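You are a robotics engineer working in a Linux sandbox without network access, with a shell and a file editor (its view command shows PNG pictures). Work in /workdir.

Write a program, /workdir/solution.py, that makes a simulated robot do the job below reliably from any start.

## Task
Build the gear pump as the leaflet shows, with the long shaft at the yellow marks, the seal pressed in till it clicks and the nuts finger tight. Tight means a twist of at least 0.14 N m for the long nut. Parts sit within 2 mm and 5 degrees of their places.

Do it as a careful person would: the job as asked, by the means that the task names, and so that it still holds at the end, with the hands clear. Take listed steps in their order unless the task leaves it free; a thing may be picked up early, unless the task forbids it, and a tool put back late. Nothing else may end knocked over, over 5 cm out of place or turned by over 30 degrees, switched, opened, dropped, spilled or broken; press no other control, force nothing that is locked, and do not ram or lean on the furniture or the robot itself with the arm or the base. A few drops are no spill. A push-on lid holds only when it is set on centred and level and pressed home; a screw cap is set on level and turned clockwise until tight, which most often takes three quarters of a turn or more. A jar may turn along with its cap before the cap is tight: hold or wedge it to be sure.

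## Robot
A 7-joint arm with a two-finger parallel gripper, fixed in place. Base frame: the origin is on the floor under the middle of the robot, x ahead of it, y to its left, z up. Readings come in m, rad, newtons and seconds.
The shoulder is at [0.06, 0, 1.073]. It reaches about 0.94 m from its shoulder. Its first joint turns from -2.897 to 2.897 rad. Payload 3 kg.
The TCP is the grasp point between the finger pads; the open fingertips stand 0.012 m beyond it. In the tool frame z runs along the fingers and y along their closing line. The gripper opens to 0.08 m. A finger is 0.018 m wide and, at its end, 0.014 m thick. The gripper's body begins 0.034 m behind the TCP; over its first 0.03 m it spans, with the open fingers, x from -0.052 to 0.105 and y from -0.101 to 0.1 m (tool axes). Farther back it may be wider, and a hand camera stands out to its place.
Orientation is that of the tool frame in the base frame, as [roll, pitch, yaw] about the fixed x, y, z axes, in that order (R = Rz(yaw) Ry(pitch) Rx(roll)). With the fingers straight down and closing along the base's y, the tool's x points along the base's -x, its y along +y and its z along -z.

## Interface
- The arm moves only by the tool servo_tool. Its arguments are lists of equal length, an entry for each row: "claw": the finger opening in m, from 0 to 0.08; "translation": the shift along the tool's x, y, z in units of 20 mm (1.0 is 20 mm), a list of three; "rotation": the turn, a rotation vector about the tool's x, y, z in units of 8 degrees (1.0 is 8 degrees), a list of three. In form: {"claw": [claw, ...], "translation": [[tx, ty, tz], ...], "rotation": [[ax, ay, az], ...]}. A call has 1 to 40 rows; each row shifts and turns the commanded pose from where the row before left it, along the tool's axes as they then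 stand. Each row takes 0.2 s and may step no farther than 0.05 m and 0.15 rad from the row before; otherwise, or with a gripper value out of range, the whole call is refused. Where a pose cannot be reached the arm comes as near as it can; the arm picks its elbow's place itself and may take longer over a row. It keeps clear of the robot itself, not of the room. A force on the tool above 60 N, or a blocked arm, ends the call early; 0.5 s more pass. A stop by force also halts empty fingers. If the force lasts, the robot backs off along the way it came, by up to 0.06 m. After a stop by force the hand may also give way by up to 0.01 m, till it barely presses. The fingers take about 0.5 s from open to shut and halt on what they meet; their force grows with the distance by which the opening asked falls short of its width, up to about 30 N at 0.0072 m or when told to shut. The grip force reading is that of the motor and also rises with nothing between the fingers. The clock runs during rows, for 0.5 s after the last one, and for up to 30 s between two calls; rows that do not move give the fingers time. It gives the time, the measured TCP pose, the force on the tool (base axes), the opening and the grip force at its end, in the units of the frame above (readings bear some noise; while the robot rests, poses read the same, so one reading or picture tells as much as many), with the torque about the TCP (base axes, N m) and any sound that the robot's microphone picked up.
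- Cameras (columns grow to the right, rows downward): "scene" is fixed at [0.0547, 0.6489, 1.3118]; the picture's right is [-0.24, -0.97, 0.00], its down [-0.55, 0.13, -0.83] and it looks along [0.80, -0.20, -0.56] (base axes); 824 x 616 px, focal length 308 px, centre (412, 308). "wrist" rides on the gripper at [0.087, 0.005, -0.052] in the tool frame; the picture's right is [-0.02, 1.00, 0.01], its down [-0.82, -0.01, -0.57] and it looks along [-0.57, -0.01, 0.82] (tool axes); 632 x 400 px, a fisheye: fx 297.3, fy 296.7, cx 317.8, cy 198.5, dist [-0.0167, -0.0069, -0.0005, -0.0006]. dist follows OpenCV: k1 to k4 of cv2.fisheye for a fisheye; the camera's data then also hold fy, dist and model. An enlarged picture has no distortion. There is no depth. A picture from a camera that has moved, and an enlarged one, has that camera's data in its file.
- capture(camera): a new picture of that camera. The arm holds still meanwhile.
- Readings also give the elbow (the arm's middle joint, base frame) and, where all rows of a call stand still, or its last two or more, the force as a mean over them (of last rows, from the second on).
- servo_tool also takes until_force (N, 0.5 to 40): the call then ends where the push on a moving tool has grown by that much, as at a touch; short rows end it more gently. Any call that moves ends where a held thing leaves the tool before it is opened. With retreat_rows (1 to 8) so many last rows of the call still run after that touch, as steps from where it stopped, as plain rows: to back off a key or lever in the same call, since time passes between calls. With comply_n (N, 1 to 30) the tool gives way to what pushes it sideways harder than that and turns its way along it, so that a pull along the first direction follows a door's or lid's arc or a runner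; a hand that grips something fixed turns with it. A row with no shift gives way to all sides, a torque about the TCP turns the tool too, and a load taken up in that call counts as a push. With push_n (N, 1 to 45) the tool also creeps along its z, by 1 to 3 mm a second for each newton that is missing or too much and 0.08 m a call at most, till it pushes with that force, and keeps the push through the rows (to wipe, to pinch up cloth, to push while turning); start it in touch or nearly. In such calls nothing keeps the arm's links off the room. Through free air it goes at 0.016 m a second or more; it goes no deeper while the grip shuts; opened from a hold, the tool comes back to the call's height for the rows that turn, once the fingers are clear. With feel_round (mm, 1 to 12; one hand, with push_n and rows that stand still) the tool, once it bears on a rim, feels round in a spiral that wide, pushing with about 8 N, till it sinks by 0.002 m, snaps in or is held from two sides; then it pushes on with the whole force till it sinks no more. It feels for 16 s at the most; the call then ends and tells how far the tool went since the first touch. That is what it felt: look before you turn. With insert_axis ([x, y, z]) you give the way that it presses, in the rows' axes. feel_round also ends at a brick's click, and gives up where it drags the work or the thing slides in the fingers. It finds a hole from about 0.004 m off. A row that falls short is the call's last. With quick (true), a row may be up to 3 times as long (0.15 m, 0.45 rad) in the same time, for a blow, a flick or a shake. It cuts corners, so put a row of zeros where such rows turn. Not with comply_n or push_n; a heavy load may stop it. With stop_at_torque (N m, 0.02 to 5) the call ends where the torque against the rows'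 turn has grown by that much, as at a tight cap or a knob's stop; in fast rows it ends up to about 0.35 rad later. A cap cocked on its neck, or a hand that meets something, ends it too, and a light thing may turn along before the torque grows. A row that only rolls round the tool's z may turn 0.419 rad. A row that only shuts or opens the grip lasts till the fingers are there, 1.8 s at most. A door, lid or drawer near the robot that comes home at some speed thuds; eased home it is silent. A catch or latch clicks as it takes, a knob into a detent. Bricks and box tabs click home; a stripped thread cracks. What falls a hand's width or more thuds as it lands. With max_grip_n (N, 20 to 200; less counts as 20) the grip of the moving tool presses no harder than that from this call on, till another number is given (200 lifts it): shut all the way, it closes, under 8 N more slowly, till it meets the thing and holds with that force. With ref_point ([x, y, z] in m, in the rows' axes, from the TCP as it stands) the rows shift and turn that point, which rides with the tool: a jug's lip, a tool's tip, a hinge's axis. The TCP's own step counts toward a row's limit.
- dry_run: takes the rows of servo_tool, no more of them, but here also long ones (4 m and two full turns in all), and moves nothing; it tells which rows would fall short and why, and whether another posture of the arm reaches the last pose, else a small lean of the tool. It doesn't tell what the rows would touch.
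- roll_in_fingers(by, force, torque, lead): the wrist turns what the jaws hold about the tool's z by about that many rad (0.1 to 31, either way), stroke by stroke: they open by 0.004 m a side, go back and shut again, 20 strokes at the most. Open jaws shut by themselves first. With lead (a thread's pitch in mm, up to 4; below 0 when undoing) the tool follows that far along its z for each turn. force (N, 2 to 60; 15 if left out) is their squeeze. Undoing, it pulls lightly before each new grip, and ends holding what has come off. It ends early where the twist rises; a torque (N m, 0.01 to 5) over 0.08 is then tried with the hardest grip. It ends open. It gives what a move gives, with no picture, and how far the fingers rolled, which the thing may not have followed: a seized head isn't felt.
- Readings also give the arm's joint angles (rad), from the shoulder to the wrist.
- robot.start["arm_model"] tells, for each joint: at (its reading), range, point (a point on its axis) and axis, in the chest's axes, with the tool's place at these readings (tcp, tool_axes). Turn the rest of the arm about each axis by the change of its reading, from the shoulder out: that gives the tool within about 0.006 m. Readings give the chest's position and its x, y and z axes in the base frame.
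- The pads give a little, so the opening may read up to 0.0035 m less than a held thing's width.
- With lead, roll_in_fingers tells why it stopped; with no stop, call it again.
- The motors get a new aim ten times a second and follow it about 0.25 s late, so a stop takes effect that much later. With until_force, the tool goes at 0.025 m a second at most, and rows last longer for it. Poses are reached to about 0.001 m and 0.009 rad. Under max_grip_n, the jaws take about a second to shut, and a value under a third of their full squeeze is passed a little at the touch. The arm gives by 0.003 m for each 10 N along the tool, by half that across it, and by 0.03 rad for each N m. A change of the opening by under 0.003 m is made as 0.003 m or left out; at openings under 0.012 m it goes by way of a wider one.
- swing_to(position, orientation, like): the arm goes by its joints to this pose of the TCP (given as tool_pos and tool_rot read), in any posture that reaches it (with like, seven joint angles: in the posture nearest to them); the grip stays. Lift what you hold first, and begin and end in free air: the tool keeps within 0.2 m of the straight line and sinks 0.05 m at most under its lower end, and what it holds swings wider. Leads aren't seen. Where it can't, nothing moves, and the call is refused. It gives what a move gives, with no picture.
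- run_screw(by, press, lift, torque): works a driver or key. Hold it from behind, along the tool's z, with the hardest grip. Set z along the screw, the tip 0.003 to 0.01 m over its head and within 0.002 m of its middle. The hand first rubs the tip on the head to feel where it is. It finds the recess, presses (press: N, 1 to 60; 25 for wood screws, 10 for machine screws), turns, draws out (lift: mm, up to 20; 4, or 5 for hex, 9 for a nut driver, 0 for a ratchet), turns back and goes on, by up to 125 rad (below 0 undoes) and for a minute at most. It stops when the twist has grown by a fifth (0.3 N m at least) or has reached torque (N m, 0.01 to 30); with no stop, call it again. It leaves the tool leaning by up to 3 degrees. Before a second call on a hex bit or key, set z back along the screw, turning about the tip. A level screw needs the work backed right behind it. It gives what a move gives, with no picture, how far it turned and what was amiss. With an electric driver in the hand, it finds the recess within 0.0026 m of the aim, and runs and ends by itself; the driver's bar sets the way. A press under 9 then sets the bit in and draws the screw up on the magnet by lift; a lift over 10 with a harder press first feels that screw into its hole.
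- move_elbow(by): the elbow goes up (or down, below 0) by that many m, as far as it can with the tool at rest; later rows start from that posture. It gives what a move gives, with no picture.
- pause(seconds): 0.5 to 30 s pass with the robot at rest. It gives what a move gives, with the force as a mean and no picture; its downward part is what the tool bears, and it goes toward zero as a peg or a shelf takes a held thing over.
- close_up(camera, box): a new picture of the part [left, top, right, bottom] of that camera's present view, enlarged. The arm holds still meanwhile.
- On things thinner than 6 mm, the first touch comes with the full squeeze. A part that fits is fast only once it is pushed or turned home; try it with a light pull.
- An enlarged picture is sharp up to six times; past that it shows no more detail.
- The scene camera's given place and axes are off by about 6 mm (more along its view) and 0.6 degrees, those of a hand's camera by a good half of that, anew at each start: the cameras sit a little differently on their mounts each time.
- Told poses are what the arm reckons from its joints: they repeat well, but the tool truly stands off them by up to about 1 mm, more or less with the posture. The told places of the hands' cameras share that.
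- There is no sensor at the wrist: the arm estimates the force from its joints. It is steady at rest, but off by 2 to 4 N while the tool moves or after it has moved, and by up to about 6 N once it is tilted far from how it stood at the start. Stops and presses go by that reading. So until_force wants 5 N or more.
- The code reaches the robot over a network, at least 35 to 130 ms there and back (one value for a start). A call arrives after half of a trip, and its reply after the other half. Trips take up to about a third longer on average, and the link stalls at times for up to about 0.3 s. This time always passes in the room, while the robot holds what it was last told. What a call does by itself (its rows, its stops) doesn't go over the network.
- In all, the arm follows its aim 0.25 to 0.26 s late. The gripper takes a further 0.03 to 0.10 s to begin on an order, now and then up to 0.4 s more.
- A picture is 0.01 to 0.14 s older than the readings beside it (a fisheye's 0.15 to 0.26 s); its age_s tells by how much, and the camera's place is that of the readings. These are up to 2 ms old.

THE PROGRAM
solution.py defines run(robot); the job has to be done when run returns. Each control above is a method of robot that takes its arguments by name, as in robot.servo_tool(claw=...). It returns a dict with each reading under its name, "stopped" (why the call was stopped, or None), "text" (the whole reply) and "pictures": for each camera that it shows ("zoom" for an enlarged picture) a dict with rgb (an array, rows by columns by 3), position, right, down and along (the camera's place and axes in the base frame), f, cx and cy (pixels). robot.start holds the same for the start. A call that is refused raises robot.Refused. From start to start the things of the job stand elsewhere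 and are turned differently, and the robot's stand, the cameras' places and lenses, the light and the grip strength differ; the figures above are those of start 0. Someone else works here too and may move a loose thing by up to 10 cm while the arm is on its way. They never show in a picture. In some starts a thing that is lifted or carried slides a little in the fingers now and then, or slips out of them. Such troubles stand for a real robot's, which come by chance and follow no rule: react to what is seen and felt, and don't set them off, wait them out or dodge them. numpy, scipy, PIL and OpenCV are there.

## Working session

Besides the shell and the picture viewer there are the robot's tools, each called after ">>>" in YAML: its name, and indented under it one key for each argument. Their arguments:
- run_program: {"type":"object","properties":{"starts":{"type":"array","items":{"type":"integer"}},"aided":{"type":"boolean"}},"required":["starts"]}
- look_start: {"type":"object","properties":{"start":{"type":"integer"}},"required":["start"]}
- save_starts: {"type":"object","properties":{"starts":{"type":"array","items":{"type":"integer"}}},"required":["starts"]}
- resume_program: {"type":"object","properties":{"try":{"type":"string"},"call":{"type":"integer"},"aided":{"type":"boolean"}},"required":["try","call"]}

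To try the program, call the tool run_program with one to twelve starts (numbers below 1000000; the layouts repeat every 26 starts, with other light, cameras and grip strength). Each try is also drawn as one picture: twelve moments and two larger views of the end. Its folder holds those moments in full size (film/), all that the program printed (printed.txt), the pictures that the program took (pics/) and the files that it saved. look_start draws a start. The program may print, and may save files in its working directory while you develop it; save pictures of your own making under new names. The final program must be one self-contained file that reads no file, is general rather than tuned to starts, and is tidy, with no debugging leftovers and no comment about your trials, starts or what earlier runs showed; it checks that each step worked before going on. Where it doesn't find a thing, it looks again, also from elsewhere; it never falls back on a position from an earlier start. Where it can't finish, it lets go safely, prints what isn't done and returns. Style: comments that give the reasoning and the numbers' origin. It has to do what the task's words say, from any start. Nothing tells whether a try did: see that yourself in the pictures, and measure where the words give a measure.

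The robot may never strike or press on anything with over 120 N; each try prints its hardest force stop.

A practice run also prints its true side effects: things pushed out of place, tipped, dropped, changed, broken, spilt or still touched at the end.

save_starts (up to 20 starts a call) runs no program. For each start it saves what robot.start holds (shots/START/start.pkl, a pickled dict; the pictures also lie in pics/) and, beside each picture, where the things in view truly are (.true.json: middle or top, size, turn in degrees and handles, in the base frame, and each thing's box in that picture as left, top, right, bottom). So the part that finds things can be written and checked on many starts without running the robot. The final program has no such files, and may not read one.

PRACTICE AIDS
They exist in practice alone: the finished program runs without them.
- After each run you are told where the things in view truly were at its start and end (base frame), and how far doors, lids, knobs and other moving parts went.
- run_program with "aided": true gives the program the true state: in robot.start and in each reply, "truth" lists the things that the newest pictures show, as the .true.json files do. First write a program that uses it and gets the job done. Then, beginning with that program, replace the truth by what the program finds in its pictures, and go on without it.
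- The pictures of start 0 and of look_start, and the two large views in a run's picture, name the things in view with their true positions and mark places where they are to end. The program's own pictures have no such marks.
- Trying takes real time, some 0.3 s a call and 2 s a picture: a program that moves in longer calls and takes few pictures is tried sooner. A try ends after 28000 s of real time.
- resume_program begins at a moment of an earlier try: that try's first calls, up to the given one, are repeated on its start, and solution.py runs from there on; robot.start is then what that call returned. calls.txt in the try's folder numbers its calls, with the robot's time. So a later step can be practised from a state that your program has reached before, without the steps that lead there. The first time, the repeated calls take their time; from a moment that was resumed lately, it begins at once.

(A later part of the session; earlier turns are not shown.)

```bash
cd /workdir && ls && wc -l src/*.py dev/*
```

```text
__pycache__
dev
old
pics
runs
shots
solution.py
src
start0
tmp
   104 src/10_geometry.py
   217 src/20_shapes.py
   239 src/30_vision.py
   208 src/40_arm.py
   184 src/50_bench.py
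   146 src/60_plan.py
   188 src/70_scout.py
   271 src/80_job.py
    73 dev/base.py
    28 dev/collect.py
   179 dev/core.py
    14 dev/data.py
     6 dev/data2.py
    34 dev/data3.py
    20 dev/det.py
     4 dev/ed.py
    64 dev/exp.py
    77 dev/hook.py
     7 dev/hook0.py
     2 dev/lg
    20 dev/lib.py
     3 dev/mk.sh
    15 dev/mont.py
    28 dev/plan_test.py
     2 dev/py
     2 dev/show.sh
    42 dev/vis0.py
  2177 total
```

```bash
cd /workdir && cat src/10_*.py src/20_*.py
```

```text
import itertools
from dataclasses import dataclass, replace

import cv2
import numpy as np
from numpy.linalg import norm
from scipy.optimize import least_squares
from scipy.spatial.transform import Rotation

# ------------------------------------------------------------------ geometry

X, Y, Z = np.eye(3)


def rot(vector):
    return cv2.Rodrigues(np.asarray(vector, float))[0]


def rotvec(R):
    return Rotation.from_matrix(R).as_rotvec()


def unit(v):
    return v / np.maximum(norm(v, axis=-1, keepdims=True), 1e-12)


def heading(v):
    return np.arctan2(v[1], v[0])


def angle(a, b):
    return np.arctan2(norm(np.cross(a, b)), a @ b)


def wrap(a, period=2 * np.pi):
    return (a + period / 2) % period - period / 2


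def aligning(a, b):
    """The shortest turn that takes direction a to direction b."""
    return rot(unit(np.cross(a, b)) * angle(a, b))


def down(yaw, pitch=0.0, roll=0.0):
    """Tool axes: fingers down, the camera's side toward yaw, then leant about the tool's y and x."""
    return rot(Z * yaw) @ rot(X * np.pi) @ rot(Y * pitch) @ rot(X * roll)


def grid(*axes):
    return np.stack(np.meshgrid(*axes, indexing="ij"), -1).reshape(-1, len(axes)).astype(float)


def span(low, high, step):
    return np.linspace(low, high, int(np.ceil((high - low) / step)) + 1)


class Pose:
    """A rigid placement; `pose @ points` and `pose @ pose` apply it, `pose + shift` moves it."""

    def __init__(self, p=(0, 0, 0), R=np.eye(3)):
        self.p, self.R = np.array(p, float), np.array(R, float)

    def __matmul__(self, other):
        if isinstance(other, Pose):
            return Pose(self @ other.p, self.R @ other.R)
        return self.p + np.asarray(other, float) @ self.R.T

    def __add__(self, shift):
        return Pose(self.p + shift, self.R)

    @property
    def axis(self):
        return self.R[:, 2]

    def inv(self):
        return Pose(-self.p @ self.R, self.R.T)

    def turned(self, vector):
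        """Turned about its own axes."""
        return Pose(self.p, self.R @ rot(vector))

    def nudged(self, x):
        """Moved in its own axes by x[:3] mm and x[3:6] mrad (units of like effect, for fitting)."""
        return self @ Pose(x[:3], rot(np.asarray(x[3:6]) / 1000))

    def twist(self):
        return np.r_[self.p, rotvec(self.R) * 1000]


@dataclass
class Box:
    pose: Pose
    half: np.ndarray

    def hides(self, eye, points):
        start = self.pose.inv() @ eye
        rays = self.pose.inv() @ points - start
        crossings = (np.array([-self.half, self.half]) - start)[:, None] / np.where(rays == 0, 1e-9, rays)
        return crossings.min(0).max(1).clip(0) < crossings.max(0).min(1).clip(None, 1)


def box(frame, low, high):
    low, high = np.array(low, float), np.array(high, float)
    return Box(frame @ Pose((low + high) / 2), abs(high - low) / 2)

# ------------------------------------------------------------------ the kit
# Dimensions were measured on rectified close-ups of the kit at its largest size. A kit is scaled as
# a whole, and the scale is measured on the jig. A part's frame has its origin in the part's middle.
#
# An outline is an array with a row for each sample of an edge: its point, its tangent, two normals
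# that both must face the camera for it to show, and, for the flank of a cylinder, a signed radius
# (the point is then on the axis).

STUDS = [(u, v) for v in (19, -19) for u in (-42, 42)]
BORES = [(-13.5, 0), (13.5, 0)]  # the first is the one that both yellow marks point at
DOWEL_HOLES = [(0, 21.5), (0, -21.5)]
STUD_TOP, MAT, TABLE = 62.5, -42.0, -50.0  # heights over the rear cover's face
MARKS = np.array([[(-26.2, -54.1), (-0.8, -54.1), (-13.5, -34.8)], [(-75.1, -16.2), (-75.1, 16.2), (-54.8, 0)]])
MARK_HEIGHT = -25.7


def edge(points, tangents, first=Z, second=None, radius=0.0):
    columns = np.broadcast_arrays(points, tangents, first, first if second is None else second)
    return np.c_[np.hstack(columns), np.full(len(points), radius)]


def spokes(n, phase=0.5):
    a = (np.arange(n) + phase) * 2 * np.pi / n
    return np.c_[np.cos(a), np.sin(a), np.zeros(n)]


def circle(centre, r, n=24):
    return edge(centre + spokes(n) * r, np.cross(Z, spokes(n)))


def hole(centre, r, chamfer, n=24):
    out = spokes(n, 0)
    throat = edge(centre + out * r - Z * chamfer, np.cross(Z, out), Z, unit(Z - out))
    return np.r_[circle(centre, r + chamfer, n), throat]


def rod_end(z, r, chamfer, n=24):
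    out = spokes(2 * n, 0.25)
    shoulder = out * r + Z * (z - chamfer), np.cross(Z, out)
    return np.r_[circle(Z * z, r - chamfer, n), edge(*shoulder, unit(Z + out))[::2], edge(*shoulder, out)[1::2]]


def flanks(r, low, high, n, free_end=0):
    """A cylinder's silhouette; for a shaft, free_end tells on which side of its gear it stands out."""
    return np.vstack([edge(np.linspace(low, high, n)[:, None] * Z, Z, Z * free_end, radius=side * r) for side in (1, -1)])


def polygon(corners, z, n, margin=0.2, lean=0.0):
    """The straight sides of a level polygon; lean turns the face that they bound outward."""
    corners = np.c_[np.asarray(corners)[:, :2], np.full(len(corners), z)]
    sides = []
    for a, b in zip(corners, np.roll(corners, -1, 0)):
        out = unit(np.cross(b - a, Z))
        out *= np.sign(out @ (a - corners.mean(0)))
        points = a + np.linspace(margin, 1 - margin, n)[:, None] * (b - a)
        sides.append(edge(points, unit(b - a), Z * np.cos(lean) + out * np.sin(lean)))
    return np.vstack(sides)


def rectangle(u, v):
    return np.array([(u, v), (-u, v), (-u, -v), (u, -v)])


def both_ends(*outlines):
    top = np.vstack(outlines)
    return np.r_[top, top * np.r_[np.tile([1, 1, -1], 4), 1]]


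def ring_outline(height, outer, outer_chamfer, inner, inner_chamfer):
    ends = both_ends(rod_end(height / 2, outer, outer_chamfer, 32), hole(Z * height / 2, inner, inner_chamfer, 32))
    return np.r_[ends, flanks(outer, -height / 3, height / 3, int(height / 2))]


def nut_outline():
    corner = spokes(6, 0)
    ribs = [edge(corner * 7.5 + Z * z, Z, corner) for z in span(-5, 5, 2)]
    ends = both_ends(hole(Z * 7, 4.3, 0.65), polygon(corner * 7.0, 7, 5),
                     polygon(corner * 7.5, 6.55, 3, lean=np.pi / 4), polygon(corner * 7.5, 6.55, 4, lean=np.pi / 2))
    return np.vstack([ends] + ribs)


def slab_outline(height, *holes):
    z = height / 2
    holes = [hole(np.r_[at, z], r, 0.8, 16 if r < 10 else 32) for places, r in ((STUDS, 4.5),) + holes for at in places]
    return np.vstack(holes + [polygon(rectangle(51.45, 28.5), z, 14),
                              polygon(rectangle(52, 29), 0.6 - z, 8, lean=np.pi / 2)])


def housing_outline():
    rims = [hole(np.r_[at, 10], 16.4, 0.8, 40) for at in BORES]
    eight = [rim[rim[:, 0] * np.sign(at[0]) > 2] for rim, at in zip(rims, BORES)]
    return np.vstack([slab_outline(20, (DOWEL_HOLES, 4.2))] + eight)


def cover_outline():
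    label = polygon(rectangle(12, 5.5) + (18, 0), 11, 5)
    return np.r_[slab_outline(22, (BORES[:1], 10.9)), label]


def gear_outline(height):
    foot, face = -height / 2, 36.7 - height / 2
    flank = np.array([(9.6, 1.5, face), (11.8, 1.72, face), (13.2, 1.65, face), (14.4, 1.2, face), (15.6, 0.55, face)])
    half = edge((flank[1:] + flank[:-1]) / 2, unit(np.diff(flank, axis=0)))
    tooth = np.r_[half, half * np.r_[np.tile([1, -1, 1], 4), 1]]
    teeth = [edge(tooth[:, :3] @ R.T, tooth[:, 3:6] @ R.T) for R in (rot(Z * k * np.pi / 5) for k in range(10))]
    tips = [edge(spokes(10, 0) * 15.8 + Z * (face - depth), Z, unit(spokes(10, 0) - 0.5 * Z)) for depth in (3, 8, 12, 17)]
    shafts = [both_ends(rod_end(-foot, 6, 1.2, 32)), flanks(6, face + 3, -foot - 3, 10, 1), flanks(6, foot + 2, foot + 10, 4, -1)]
    return np.vstack(teeth + tips + shafts)


def jig_outline():
    parts = [circle(np.r_[at, 0], 9.9, 48) for at in BORES] + [circle(np.r_[at, 0], 4.85) for at in DOWEL_HOLES]
    parts += [circle(np.r_[at, STUD_TOP], 3.0) for at in STUDS]
    parts += [polygon(spokes(6, 0)[:, :2] * 5.5 + at, -24.65, 3) for at in rectangle(69, 49)]  # bolt heads
    return np.vstack(parts + [polygon(mark, MARK_HEIGHT, 12) for mark in MARKS])


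def scaled(outline, scale):
    return outline * np.r_[[scale] * 3, [1] * 9, scale]


@dataclass(eq=False)
class Kind:
    name: str
    size: np.ndarray
    grip: float  # its width between the fingers
    bite: float  # how much of its height, from the top, the fingers cover
    lean: float  # how far the hand may be pitched against its axis while fitting it
    drop: float  # how far above its home it may be let go: it must be well on its guide by then
    period: float  # the turn about its axis after which it is the same again; 0 if it is round
    two_way: bool  # whether either end may be up
    outline: np.ndarray

    @property
    def height(self):
        return self.size[2]

    @property
    def slab(self):
        return self.size[0] > 1.5 * self.size[1]

    @property
    def blur(self):
        """How far off a template may lie and still be matched."""
        return max(0.8, self.size[0] / 35)

    @property
    def hover(self):
        """From how far above its grip the hand looks at it."""
        return self.bite + 14

    @property
    def wobble(self):
        """About how far, in mrad, it may tilt over the mat's edge without toppling."""
        return min(200, 4000 / self.height)

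    @property
    def sketch(self):
        return self.outline[::len(self.outline) // 260 * 2 + 1]

    @property
    def solids(self):
        """Its bulk as blocks or cylinders: the height of each one's middle, and its size."""
        if "gear" not in self.name:
            return [(0, self.size)]
        scale = self.grip / 12
        return [(0, np.r_[self.grip, self.grip, self.height]), (26.7 * scale - self.height / 2, np.r_[32, 32, 20] * scale)]

    def orientations(self, lying):
        """The ways in which it may rest, in turns fine enough for a template."""
        if lying:
            whole, step = np.pi if self.two_way else 2 * np.pi, 4 * self.blur / self.size.max()
            return [rot(Z * yaw) @ rot(X * np.pi / 2) for yaw in span(0, whole, step)[1:]]
        return [rot(Z * yaw) for yaw in span(0, self.period, 4 * self.blur / self.size[0])[bool(self.period):]]

    def at_scale(self, scale):
        return replace(self, size=np.array(self.size) * scale, grip=self.grip * scale, bite=self.bite * scale,
                       outline=scaled(self.outline, scale))


KINDS = [
    Kind("bush", (18, 18, 13.5), 18, 5.5, 0.35, 10.5, 0, True, ring_outline(13.5, 9, 0.75, 6.2, 0.7)),
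    Kind("dowel", (8, 8, 48), 8, 15, 0.5, 8, 0, True, np.r_[both_ends(rod_end(24, 4, 1)), flanks(4, -21, 21, 16)]),
    Kind("side plate", (104, 58, 4), 58, 6, 0.2, 14, np.pi, True, slab_outline(4, (DOWEL_HOLES, 4.2), (BORES, 6.3))),
    Kind("housing", (104, 58, 20), 58, 16, 0.2, 6, np.pi, True, housing_outline()),
    Kind("drive gear", (32, 32, 76), 12, 15, 0.35, 10, np.pi / 5, False, gear_outline(76)),
    Kind("idler gear", (32, 32, 53.6), 12, 12, 0.35, 10, np.pi / 5, False, gear_outline(53.6)),
    Kind("cover", (104, 58, 22), 58, 17, 0.2, 3, 2 * np.pi, False, cover_outline()),
    Kind("seal", (21.5, 21.5, 10), 21.5, 6, 0.35, 7, 0, True, ring_outline(10, 10.75, 1.0, 6.3, 0.65)),
    Kind("washer", (18, 18, 4), 18, 5, 0.2, 5, 0, True, ring_outline(4, 9, 0.35, 4.4, 0.55)),
    Kind("nut", (15, 15, 14), 13, 12, 0, 5, np.pi / 3, True, nut_outline()),
]


@dataclass
class Step:
    name: str
    place: tuple
    home: float  # the height of the part's middle when it is home
    entry: float  # and when it first meets what guides it there


# The leaflet's steps; the nuts go on crosswise.
STEPS = [Step(name, place, home, entry) for name, places, home, entry in (
    ("bush", BORES, -7.5, 7),
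    ("dowel", DOWEL_HOLES, 10, 24),
    ("side plate", [(0, 0)], 2, 64.5),
    ("housing", [(0, 0)], 14, 72.5),
    ("drive gear", BORES[:1], 25.3, 45.5),
    ("idler gear", BORES[1:], 13.8, 34),
    ("side plate", [(0, 0)], 25.8, 65.5),
    ("cover", [(0, 0)], 38.8, 74.5),
    ("seal", BORES[:1], 47, 68.5),
    ("washer", STUDS, 51.5, 64.5),
    ("nut", [STUDS[i] for i in (0, 3, 1, 2)], 60.6, 69.5),
) for place in places]
```

```bash
cd /workdir && cat src/80_*.py
```

```text
# ------------------------------------------------------------------ the job

PITCH = 1.25  # of the studs' M8 thread
FLAT = np.pi / 3
TIGHT = 0.2  # N m; 0.14 is asked for, and the arm's estimate of a twist is off by up to 0.05
PRESS_FITS = ("dowel", "seal")


class Fitter(Scout):
    """Builds the pump."""

    @property
    def planner(self):
        return Planner(self.arm, self.bench)

    def choose(self, step):
        """The loose part that is easiest to take for this step."""
        bench = self.bench
        parts = sorted((part for part in bench.loose if part.kind.name == step.name),
                       key=lambda part: norm(part.pose.p - self.arm.shoulder))
        if not parts:
            raise Lost(f"no {step.name} is to be seen")
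        # The room that is left for the leaflet is used only for a part that cannot be taken otherwise.
        for bench.leaflet in LEAFLET + np.array([0, 25, 50, 75]):
            for plan, part in itertools.product((self.planner.direct_grasp, self.planner.grasp), parts):
                if plan(part, step):
                    return part
        raise Setback(f"the fingers find no room at the {step.name}")

    def pick(self, part, step):
        arm, kind = self.arm, part.kind
        for looks in range(5):
            grasp = self.planner.grasp(part, step)
            if not grasp:
                raise Setback(f"the fingers find no room at the {kind.name}")
            across = grasp.tool.R[:, 1]
            hover = grasp.tool + unit(Z - across * across[2]) * kind.hover
            if looks and norm(hover.p - arm.aim.p) < 4 and norm(rotvec(hover.R @ arm.aim.R.T)) < 0.15 or looks == 4:
                break
            self.approach(hover, grasp.opening)
            seen = part.recognised([self.look_at(part)], 1.5, 60)
            if seen.match < GOOD_MATCH:
                self.bench.loose.remove(part)
                raise Lost(f"the {kind.name} is not where it was")
            part.pose = seen.pose
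        arm.claw = grasp.opening
        self.lower(grasp.tool)
        arm.jaws(0)
        self.bench.loose.remove(part)
        # The pads give by up to 3.5 mm, and a nut that is taken by its corners is 2 mm wider.
        if not -3.5 < arm.width - kind.grip < 2.5:
            width = arm.width
            arm.jaws(grasp.opening)
            raise Lost(f"the fingers closed to {width:.0f} mm, which is not the {kind.name}'s width")
        self.held = grasp.held
        self.rise(32)
        arm.rest()
        self.study_grip()

    def study_grip(self):
        """Measures how the part sits in the fingers: it moves as they shut, and it may slide later."""
        self.check()
        view = self.look_at(Part(self.held.kind, self.arm.pose @ self.held.pose))
        expected = Part(self.held.kind, self.arm.pose @ self.held.pose)
        spin = 50 if expected.kind.slab else 250  # a shaft rolls into the pads' grooves
        seen = expected.refitted([view], 1, spin, 25)
        if seen.match < SURE_MATCH:
            seen = max(seen, expected.refitted([view], 3.5, spin, 150), key=lambda part: part.match + 0.03 * (part is seen))
        if seen.match > GOOD_MATCH:
            self.held.pose = self.arm.pose.inv() @ seen.pose
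        return seen.match > GOOD_MATCH

    def let_go(self):
        kind, self.held = self.held.kind, None
        self.arm.jaws(kind.grip + RELEASE)
        self.rise(kind.hover)

    def set_down(self, step):
        """Stands the held part on a free patch of the mat."""
        arm, kind = self.arm, self.held.kind
        pose = self.planner.berth(self.held, step)
        if not pose:
            raise Trouble(f"there is no place to set the {kind.name} down")
        self.approach(pose @ self.held.pose.inv() + Z * 20)
        self.study_grip()
        tool = pose @ self.held.pose.inv()
        drop = self.planner.shortfall(self.bench.relief(), tool, (kind.grip + RELEASE,), 1)
        self.approach(tool + Z * (drop + 3))
        arm.press(tool + Z * (drop or -2), 6, step=1.5)
        self.bench.loose.append(Part(kind, Pose(pose.p, aligning(pose.axis, Z) @ pose.R)))
        self.let_go()

    def seating(self, step):
        seating = self.planner.seating(self.held, step)
        if not seating:
            raise Setback(f"the {step.name} has turned in the fingers")
        return seating

    def offer(self, step, attempt):
        """Brings the held part over its place and slides it on as far as the fingers can follow."""
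        arm, kind = self.arm, self.held.kind
        lead_in = (step.entry - step.home) * self.bench.scale
        seat, drop = self.seating(step)
        # A slab has to be well up for the camera to see the studs under it.
        self.approach(seat @ self.held.pose.inv() + Z * (lead_in + (35 if kind.slab else 15)))
        self.find_jig_again()
        if not self.study_grip():
            raise Setback(f"the {kind.name} cannot be made out in the fingers")
        seat, drop = self.seating(step)
        # Later attempts feel round the place, by about the chamfers' width.
        seat = seat.turned(Z * 0.06 * np.sin(2 * attempt) * ("gear" in kind.name)) + rot(Z * 2.4 * attempt) @ X * 0.7 * bool(attempt)
        home = seat @ self.held.pose.inv()
        self.approach(home + Z * (lead_in + 3))
        # A dowel is started by 5 mm only, as it slides in the fingers beyond 25 N; a nut stays on the thread's end.
        goal = max(drop, {"dowel": lead_in - 6, "nut": lead_in - 2}.get(kind.name, 1))
        limit = {"dowel": 20, "nut": 6}.get(kind.name, 14)
        first = goal if goal > lead_in - 8 else lead_in - 5
        left = arm.press(home + Z * first, limit)
        if left < 1.5 and first > goal:
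            left = arm.press(home + Z * goal, limit, step=7)
        self.check()
        if left > (3.5 if kind.name == "dowel" else 2):
            self.rise(home.p[2] + lead_in + 10 - arm.aim.p[2])
            raise Setback(f"the {kind.name} caught on something {left:.0f} mm early")
        return seat

    def find_in_place(self, kind, pose):
        """The pose of a part that should be at this one, or has stuck on the way down to it."""
        self.arm.rest()
        view = self.look_at(Part(kind, pose))
        seen = Part(kind, pose).refitted([view], (0.5, 0.5, 1), 100)
        for lift in (5, 15):
            if seen.match < SURE_MATCH:
                other = Part(kind, pose + Z * lift).refitted([view], (0.5, 0.5, 4), 100, 30)
                seen = other if other.match > seen.match + 0.03 else seen
        if seen.match < GOOD_MATCH or norm((seen.pose.p - pose.p)[:2]) > 3:
            raise Lost(f"the {kind.name} is not to be seen in its place")
        return Pose(seen.pose.p, aligning(seen.pose.axis, Z) @ seen.pose.R)

    def tamp(self, kind, step, height):
        """Presses on a part that stands that high with the fingertips; returns how high they feel it then."""
        arm, plan = self.arm, self.planner.tamping(kind, step)
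        if not plan:
            raise Trouble(f"the fingers cannot get at the {kind.name} to press it home")
        tool, opening = plan
        self.approach(tool + Z * (height + 12), opening)
        self.lower(tool + Z * (height + 2))
        # A press fit takes 42 N at most, and the force reading is off by up to 6 N.
        beyond = 2.5 if kind.name == "seal" else 0  # there it is the click that ends the push
        height = arm.press(tool + Z * -beyond, 52 if kind.name in PRESS_FITS else 20, step=5) - beyond
        self.rise(12)
        return height

    def drive_home(self, kind, step, seat):
        """Lets go of the part and makes sure that it is home; returns its pose."""
        if self.held:
            self.let_go()
        pose = self.find_in_place(kind, seat)
        height = pose.p[2] - seat.p[2]
        home = height < 1.2 and kind.name not in PRESS_FITS
        for _ in range(3):
            if not home:
                height = self.tamp(kind, step, max(height, 0))
                home = height < 1.5 and (kind.name != "seal" or bool(self.arm.sounds))
        if not home:
            raise Trouble(f"the {kind.name} does not go home; it is {height:.1f} mm above its place")
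        return Pose(seat.p, pose.R)

    def start_thread(self):
        """A first quarter turn about the nut's own axis, which is not quite the hand's; returns the nut's pose."""
        arm, grip = self.arm, self.held.pose
        nut, turn = arm.aim @ grip, min(np.pi / 2, arm.limits[6, 1] - 0.05 - arm.joints[6])
        arm.follow([nut.turned(Z * -a) @ grip.inv() for a in span(0, max(turn, 0.01), 0.14)[1:]], stop_at_torque=0.25)
        self.check()
        kind, self.held = self.held.kind, None
        arm.jaws(kind.size[0] + 3.5)  # clear of its corners, and no wider, to be clear of the next nut
        return arm.pose @ grip

    def run_down(self, turn):
        """Turns the nut between the open fingers clockwise, in strokes as long as the wrist allows."""
        arm, opening = self.arm, self.arm.claw
        low, high = arm.limits[6] + (0.12, -0.15)
        while turn > 0.2:
            back = min((arm.joints[6] - low) // FLAT, np.ceil((arm.joints[6] + turn - high) / FLAT)).clip(0) * FLAT
            stroke = min(turn, high - arm.joints[6] + back)
            rolls = [arm.aim.turned(Z * -a) for a in span(0, back, 0.41)]
            ready = rolls[-1] + Z * -PITCH * stroke / (2 * np.pi)
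            self.check(arm.follow(rolls + [ready] * 2, [opening] * (len(rolls) + 1) + [0]))
            if arm.follow([ready.turned(Z * a) for a in span(0, stroke, 0.41)[1:]], stop_at_torque=0.25):
                break
            turn -= stroke
        arm.jaws(opening)

    def screw_on(self, kind, step, pose):
        """Runs the nut down till a third of a turn is left, then tightens it by torque; returns its pose."""
        arm = self.arm
        pose, tight = self.start_thread() if self.held else pose, False
        for _ in range(8):
            pose = self.find_in_place(kind, pose)
            self.find_jig_again()
            seat = self.bench.on_jig(step.place, step.home)
            height = pose.p[2] - seat.p[2]
            if tight and height < 1:
                self.rise(kind.bite + 8)
                return pose
            tools = [Pose(seat.p + Z * height, pose.R) @ Pose(Z * (kind.height / 2 + 12.5 - kind.bite), down(k * FLAT)) for k in range(6)]
            tool = min((tool for tool in tools if arm.posture(tool) is not None), key=self.planner.effort)
            self.check(arm.move(tool, rest=1))
            grip = tool.inv() @ pose
            if height > 0.8:
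                self.run_down((height - 0.4) * (0.9 if height > 3 else 1) * 2 * np.pi / PITCH)
            else:
                tight = "torque asked for" in arm.roll(2 * np.pi, TIGHT, PITCH)
            if "crack" in arm.sounds:
                raise Trouble("a thread has been stripped")
            pose = arm.pose @ grip
        raise Trouble("a nut does not get tight")

    def fetch(self, step):
        """Ends with a part for this step held so that it can be fitted."""
        for _ in range(4):
            if not self.held:
                self.pick(self.choose(step), step)
            if self.planner.seating(self.held, step):
                return
            self.set_down(step)
        raise Trouble(f"the {step.name} cannot be gripped squarely")

    def fit_part(self, step):
        kind, seat, offers = self.bench.kinds[step.name], None, 0
        for attempt in range(10):
            try:
                if attempt and not self.held and not seat:
                    self.take_stock(shift=-40 * (attempt % 3))  # from other standpoints each time
                if not seat:
                    self.fetch(step)
                    offers += 1
                    seat = self.offer(step, offers - 1)
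                pose = (self.screw_on if kind.name == "nut" else self.drive_home)(kind, step, seat)
                return self.bench.fitted.append(Part(kind, pose))
            except Setback as setback:
                print(f"{kind.name}: {setback}; trying again")
                if isinstance(setback, Lost):
                    seat, offers = None, 0
        raise Trouble(f"the {kind.name} could not be fitted")

    def withdraw(self):
        """Sets down what is still held, and takes the hand up and away from the work."""
        if self.held:
            self.set_down(STEPS[len(self.bench.fitted)])
        if self.bench:
            self.perch(self.bench.on_board(0, -130, MAT + 380))


def run(robot):
    fitter = Fitter(Arm(robot, robot.start))
    try:
        fitter.calibrate()
        fitter.take_stock()
        for step in STEPS:
            fitter.fit_part(step)
        print("The pump is built.")
    except (Trouble, robot.Refused) as trouble:
        left = STEPS[len(fitter.bench.fitted) if fitter.bench else 0:]
        print(f"Not finished: {trouble}. Still to be fitted: {', '.join(step.name for step in left)}.")
    try:
        fitter.withdraw()
    except (Trouble, robot.Refused) as trouble:
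        print(f"The hand could not be taken clear: {trouble}.")
```

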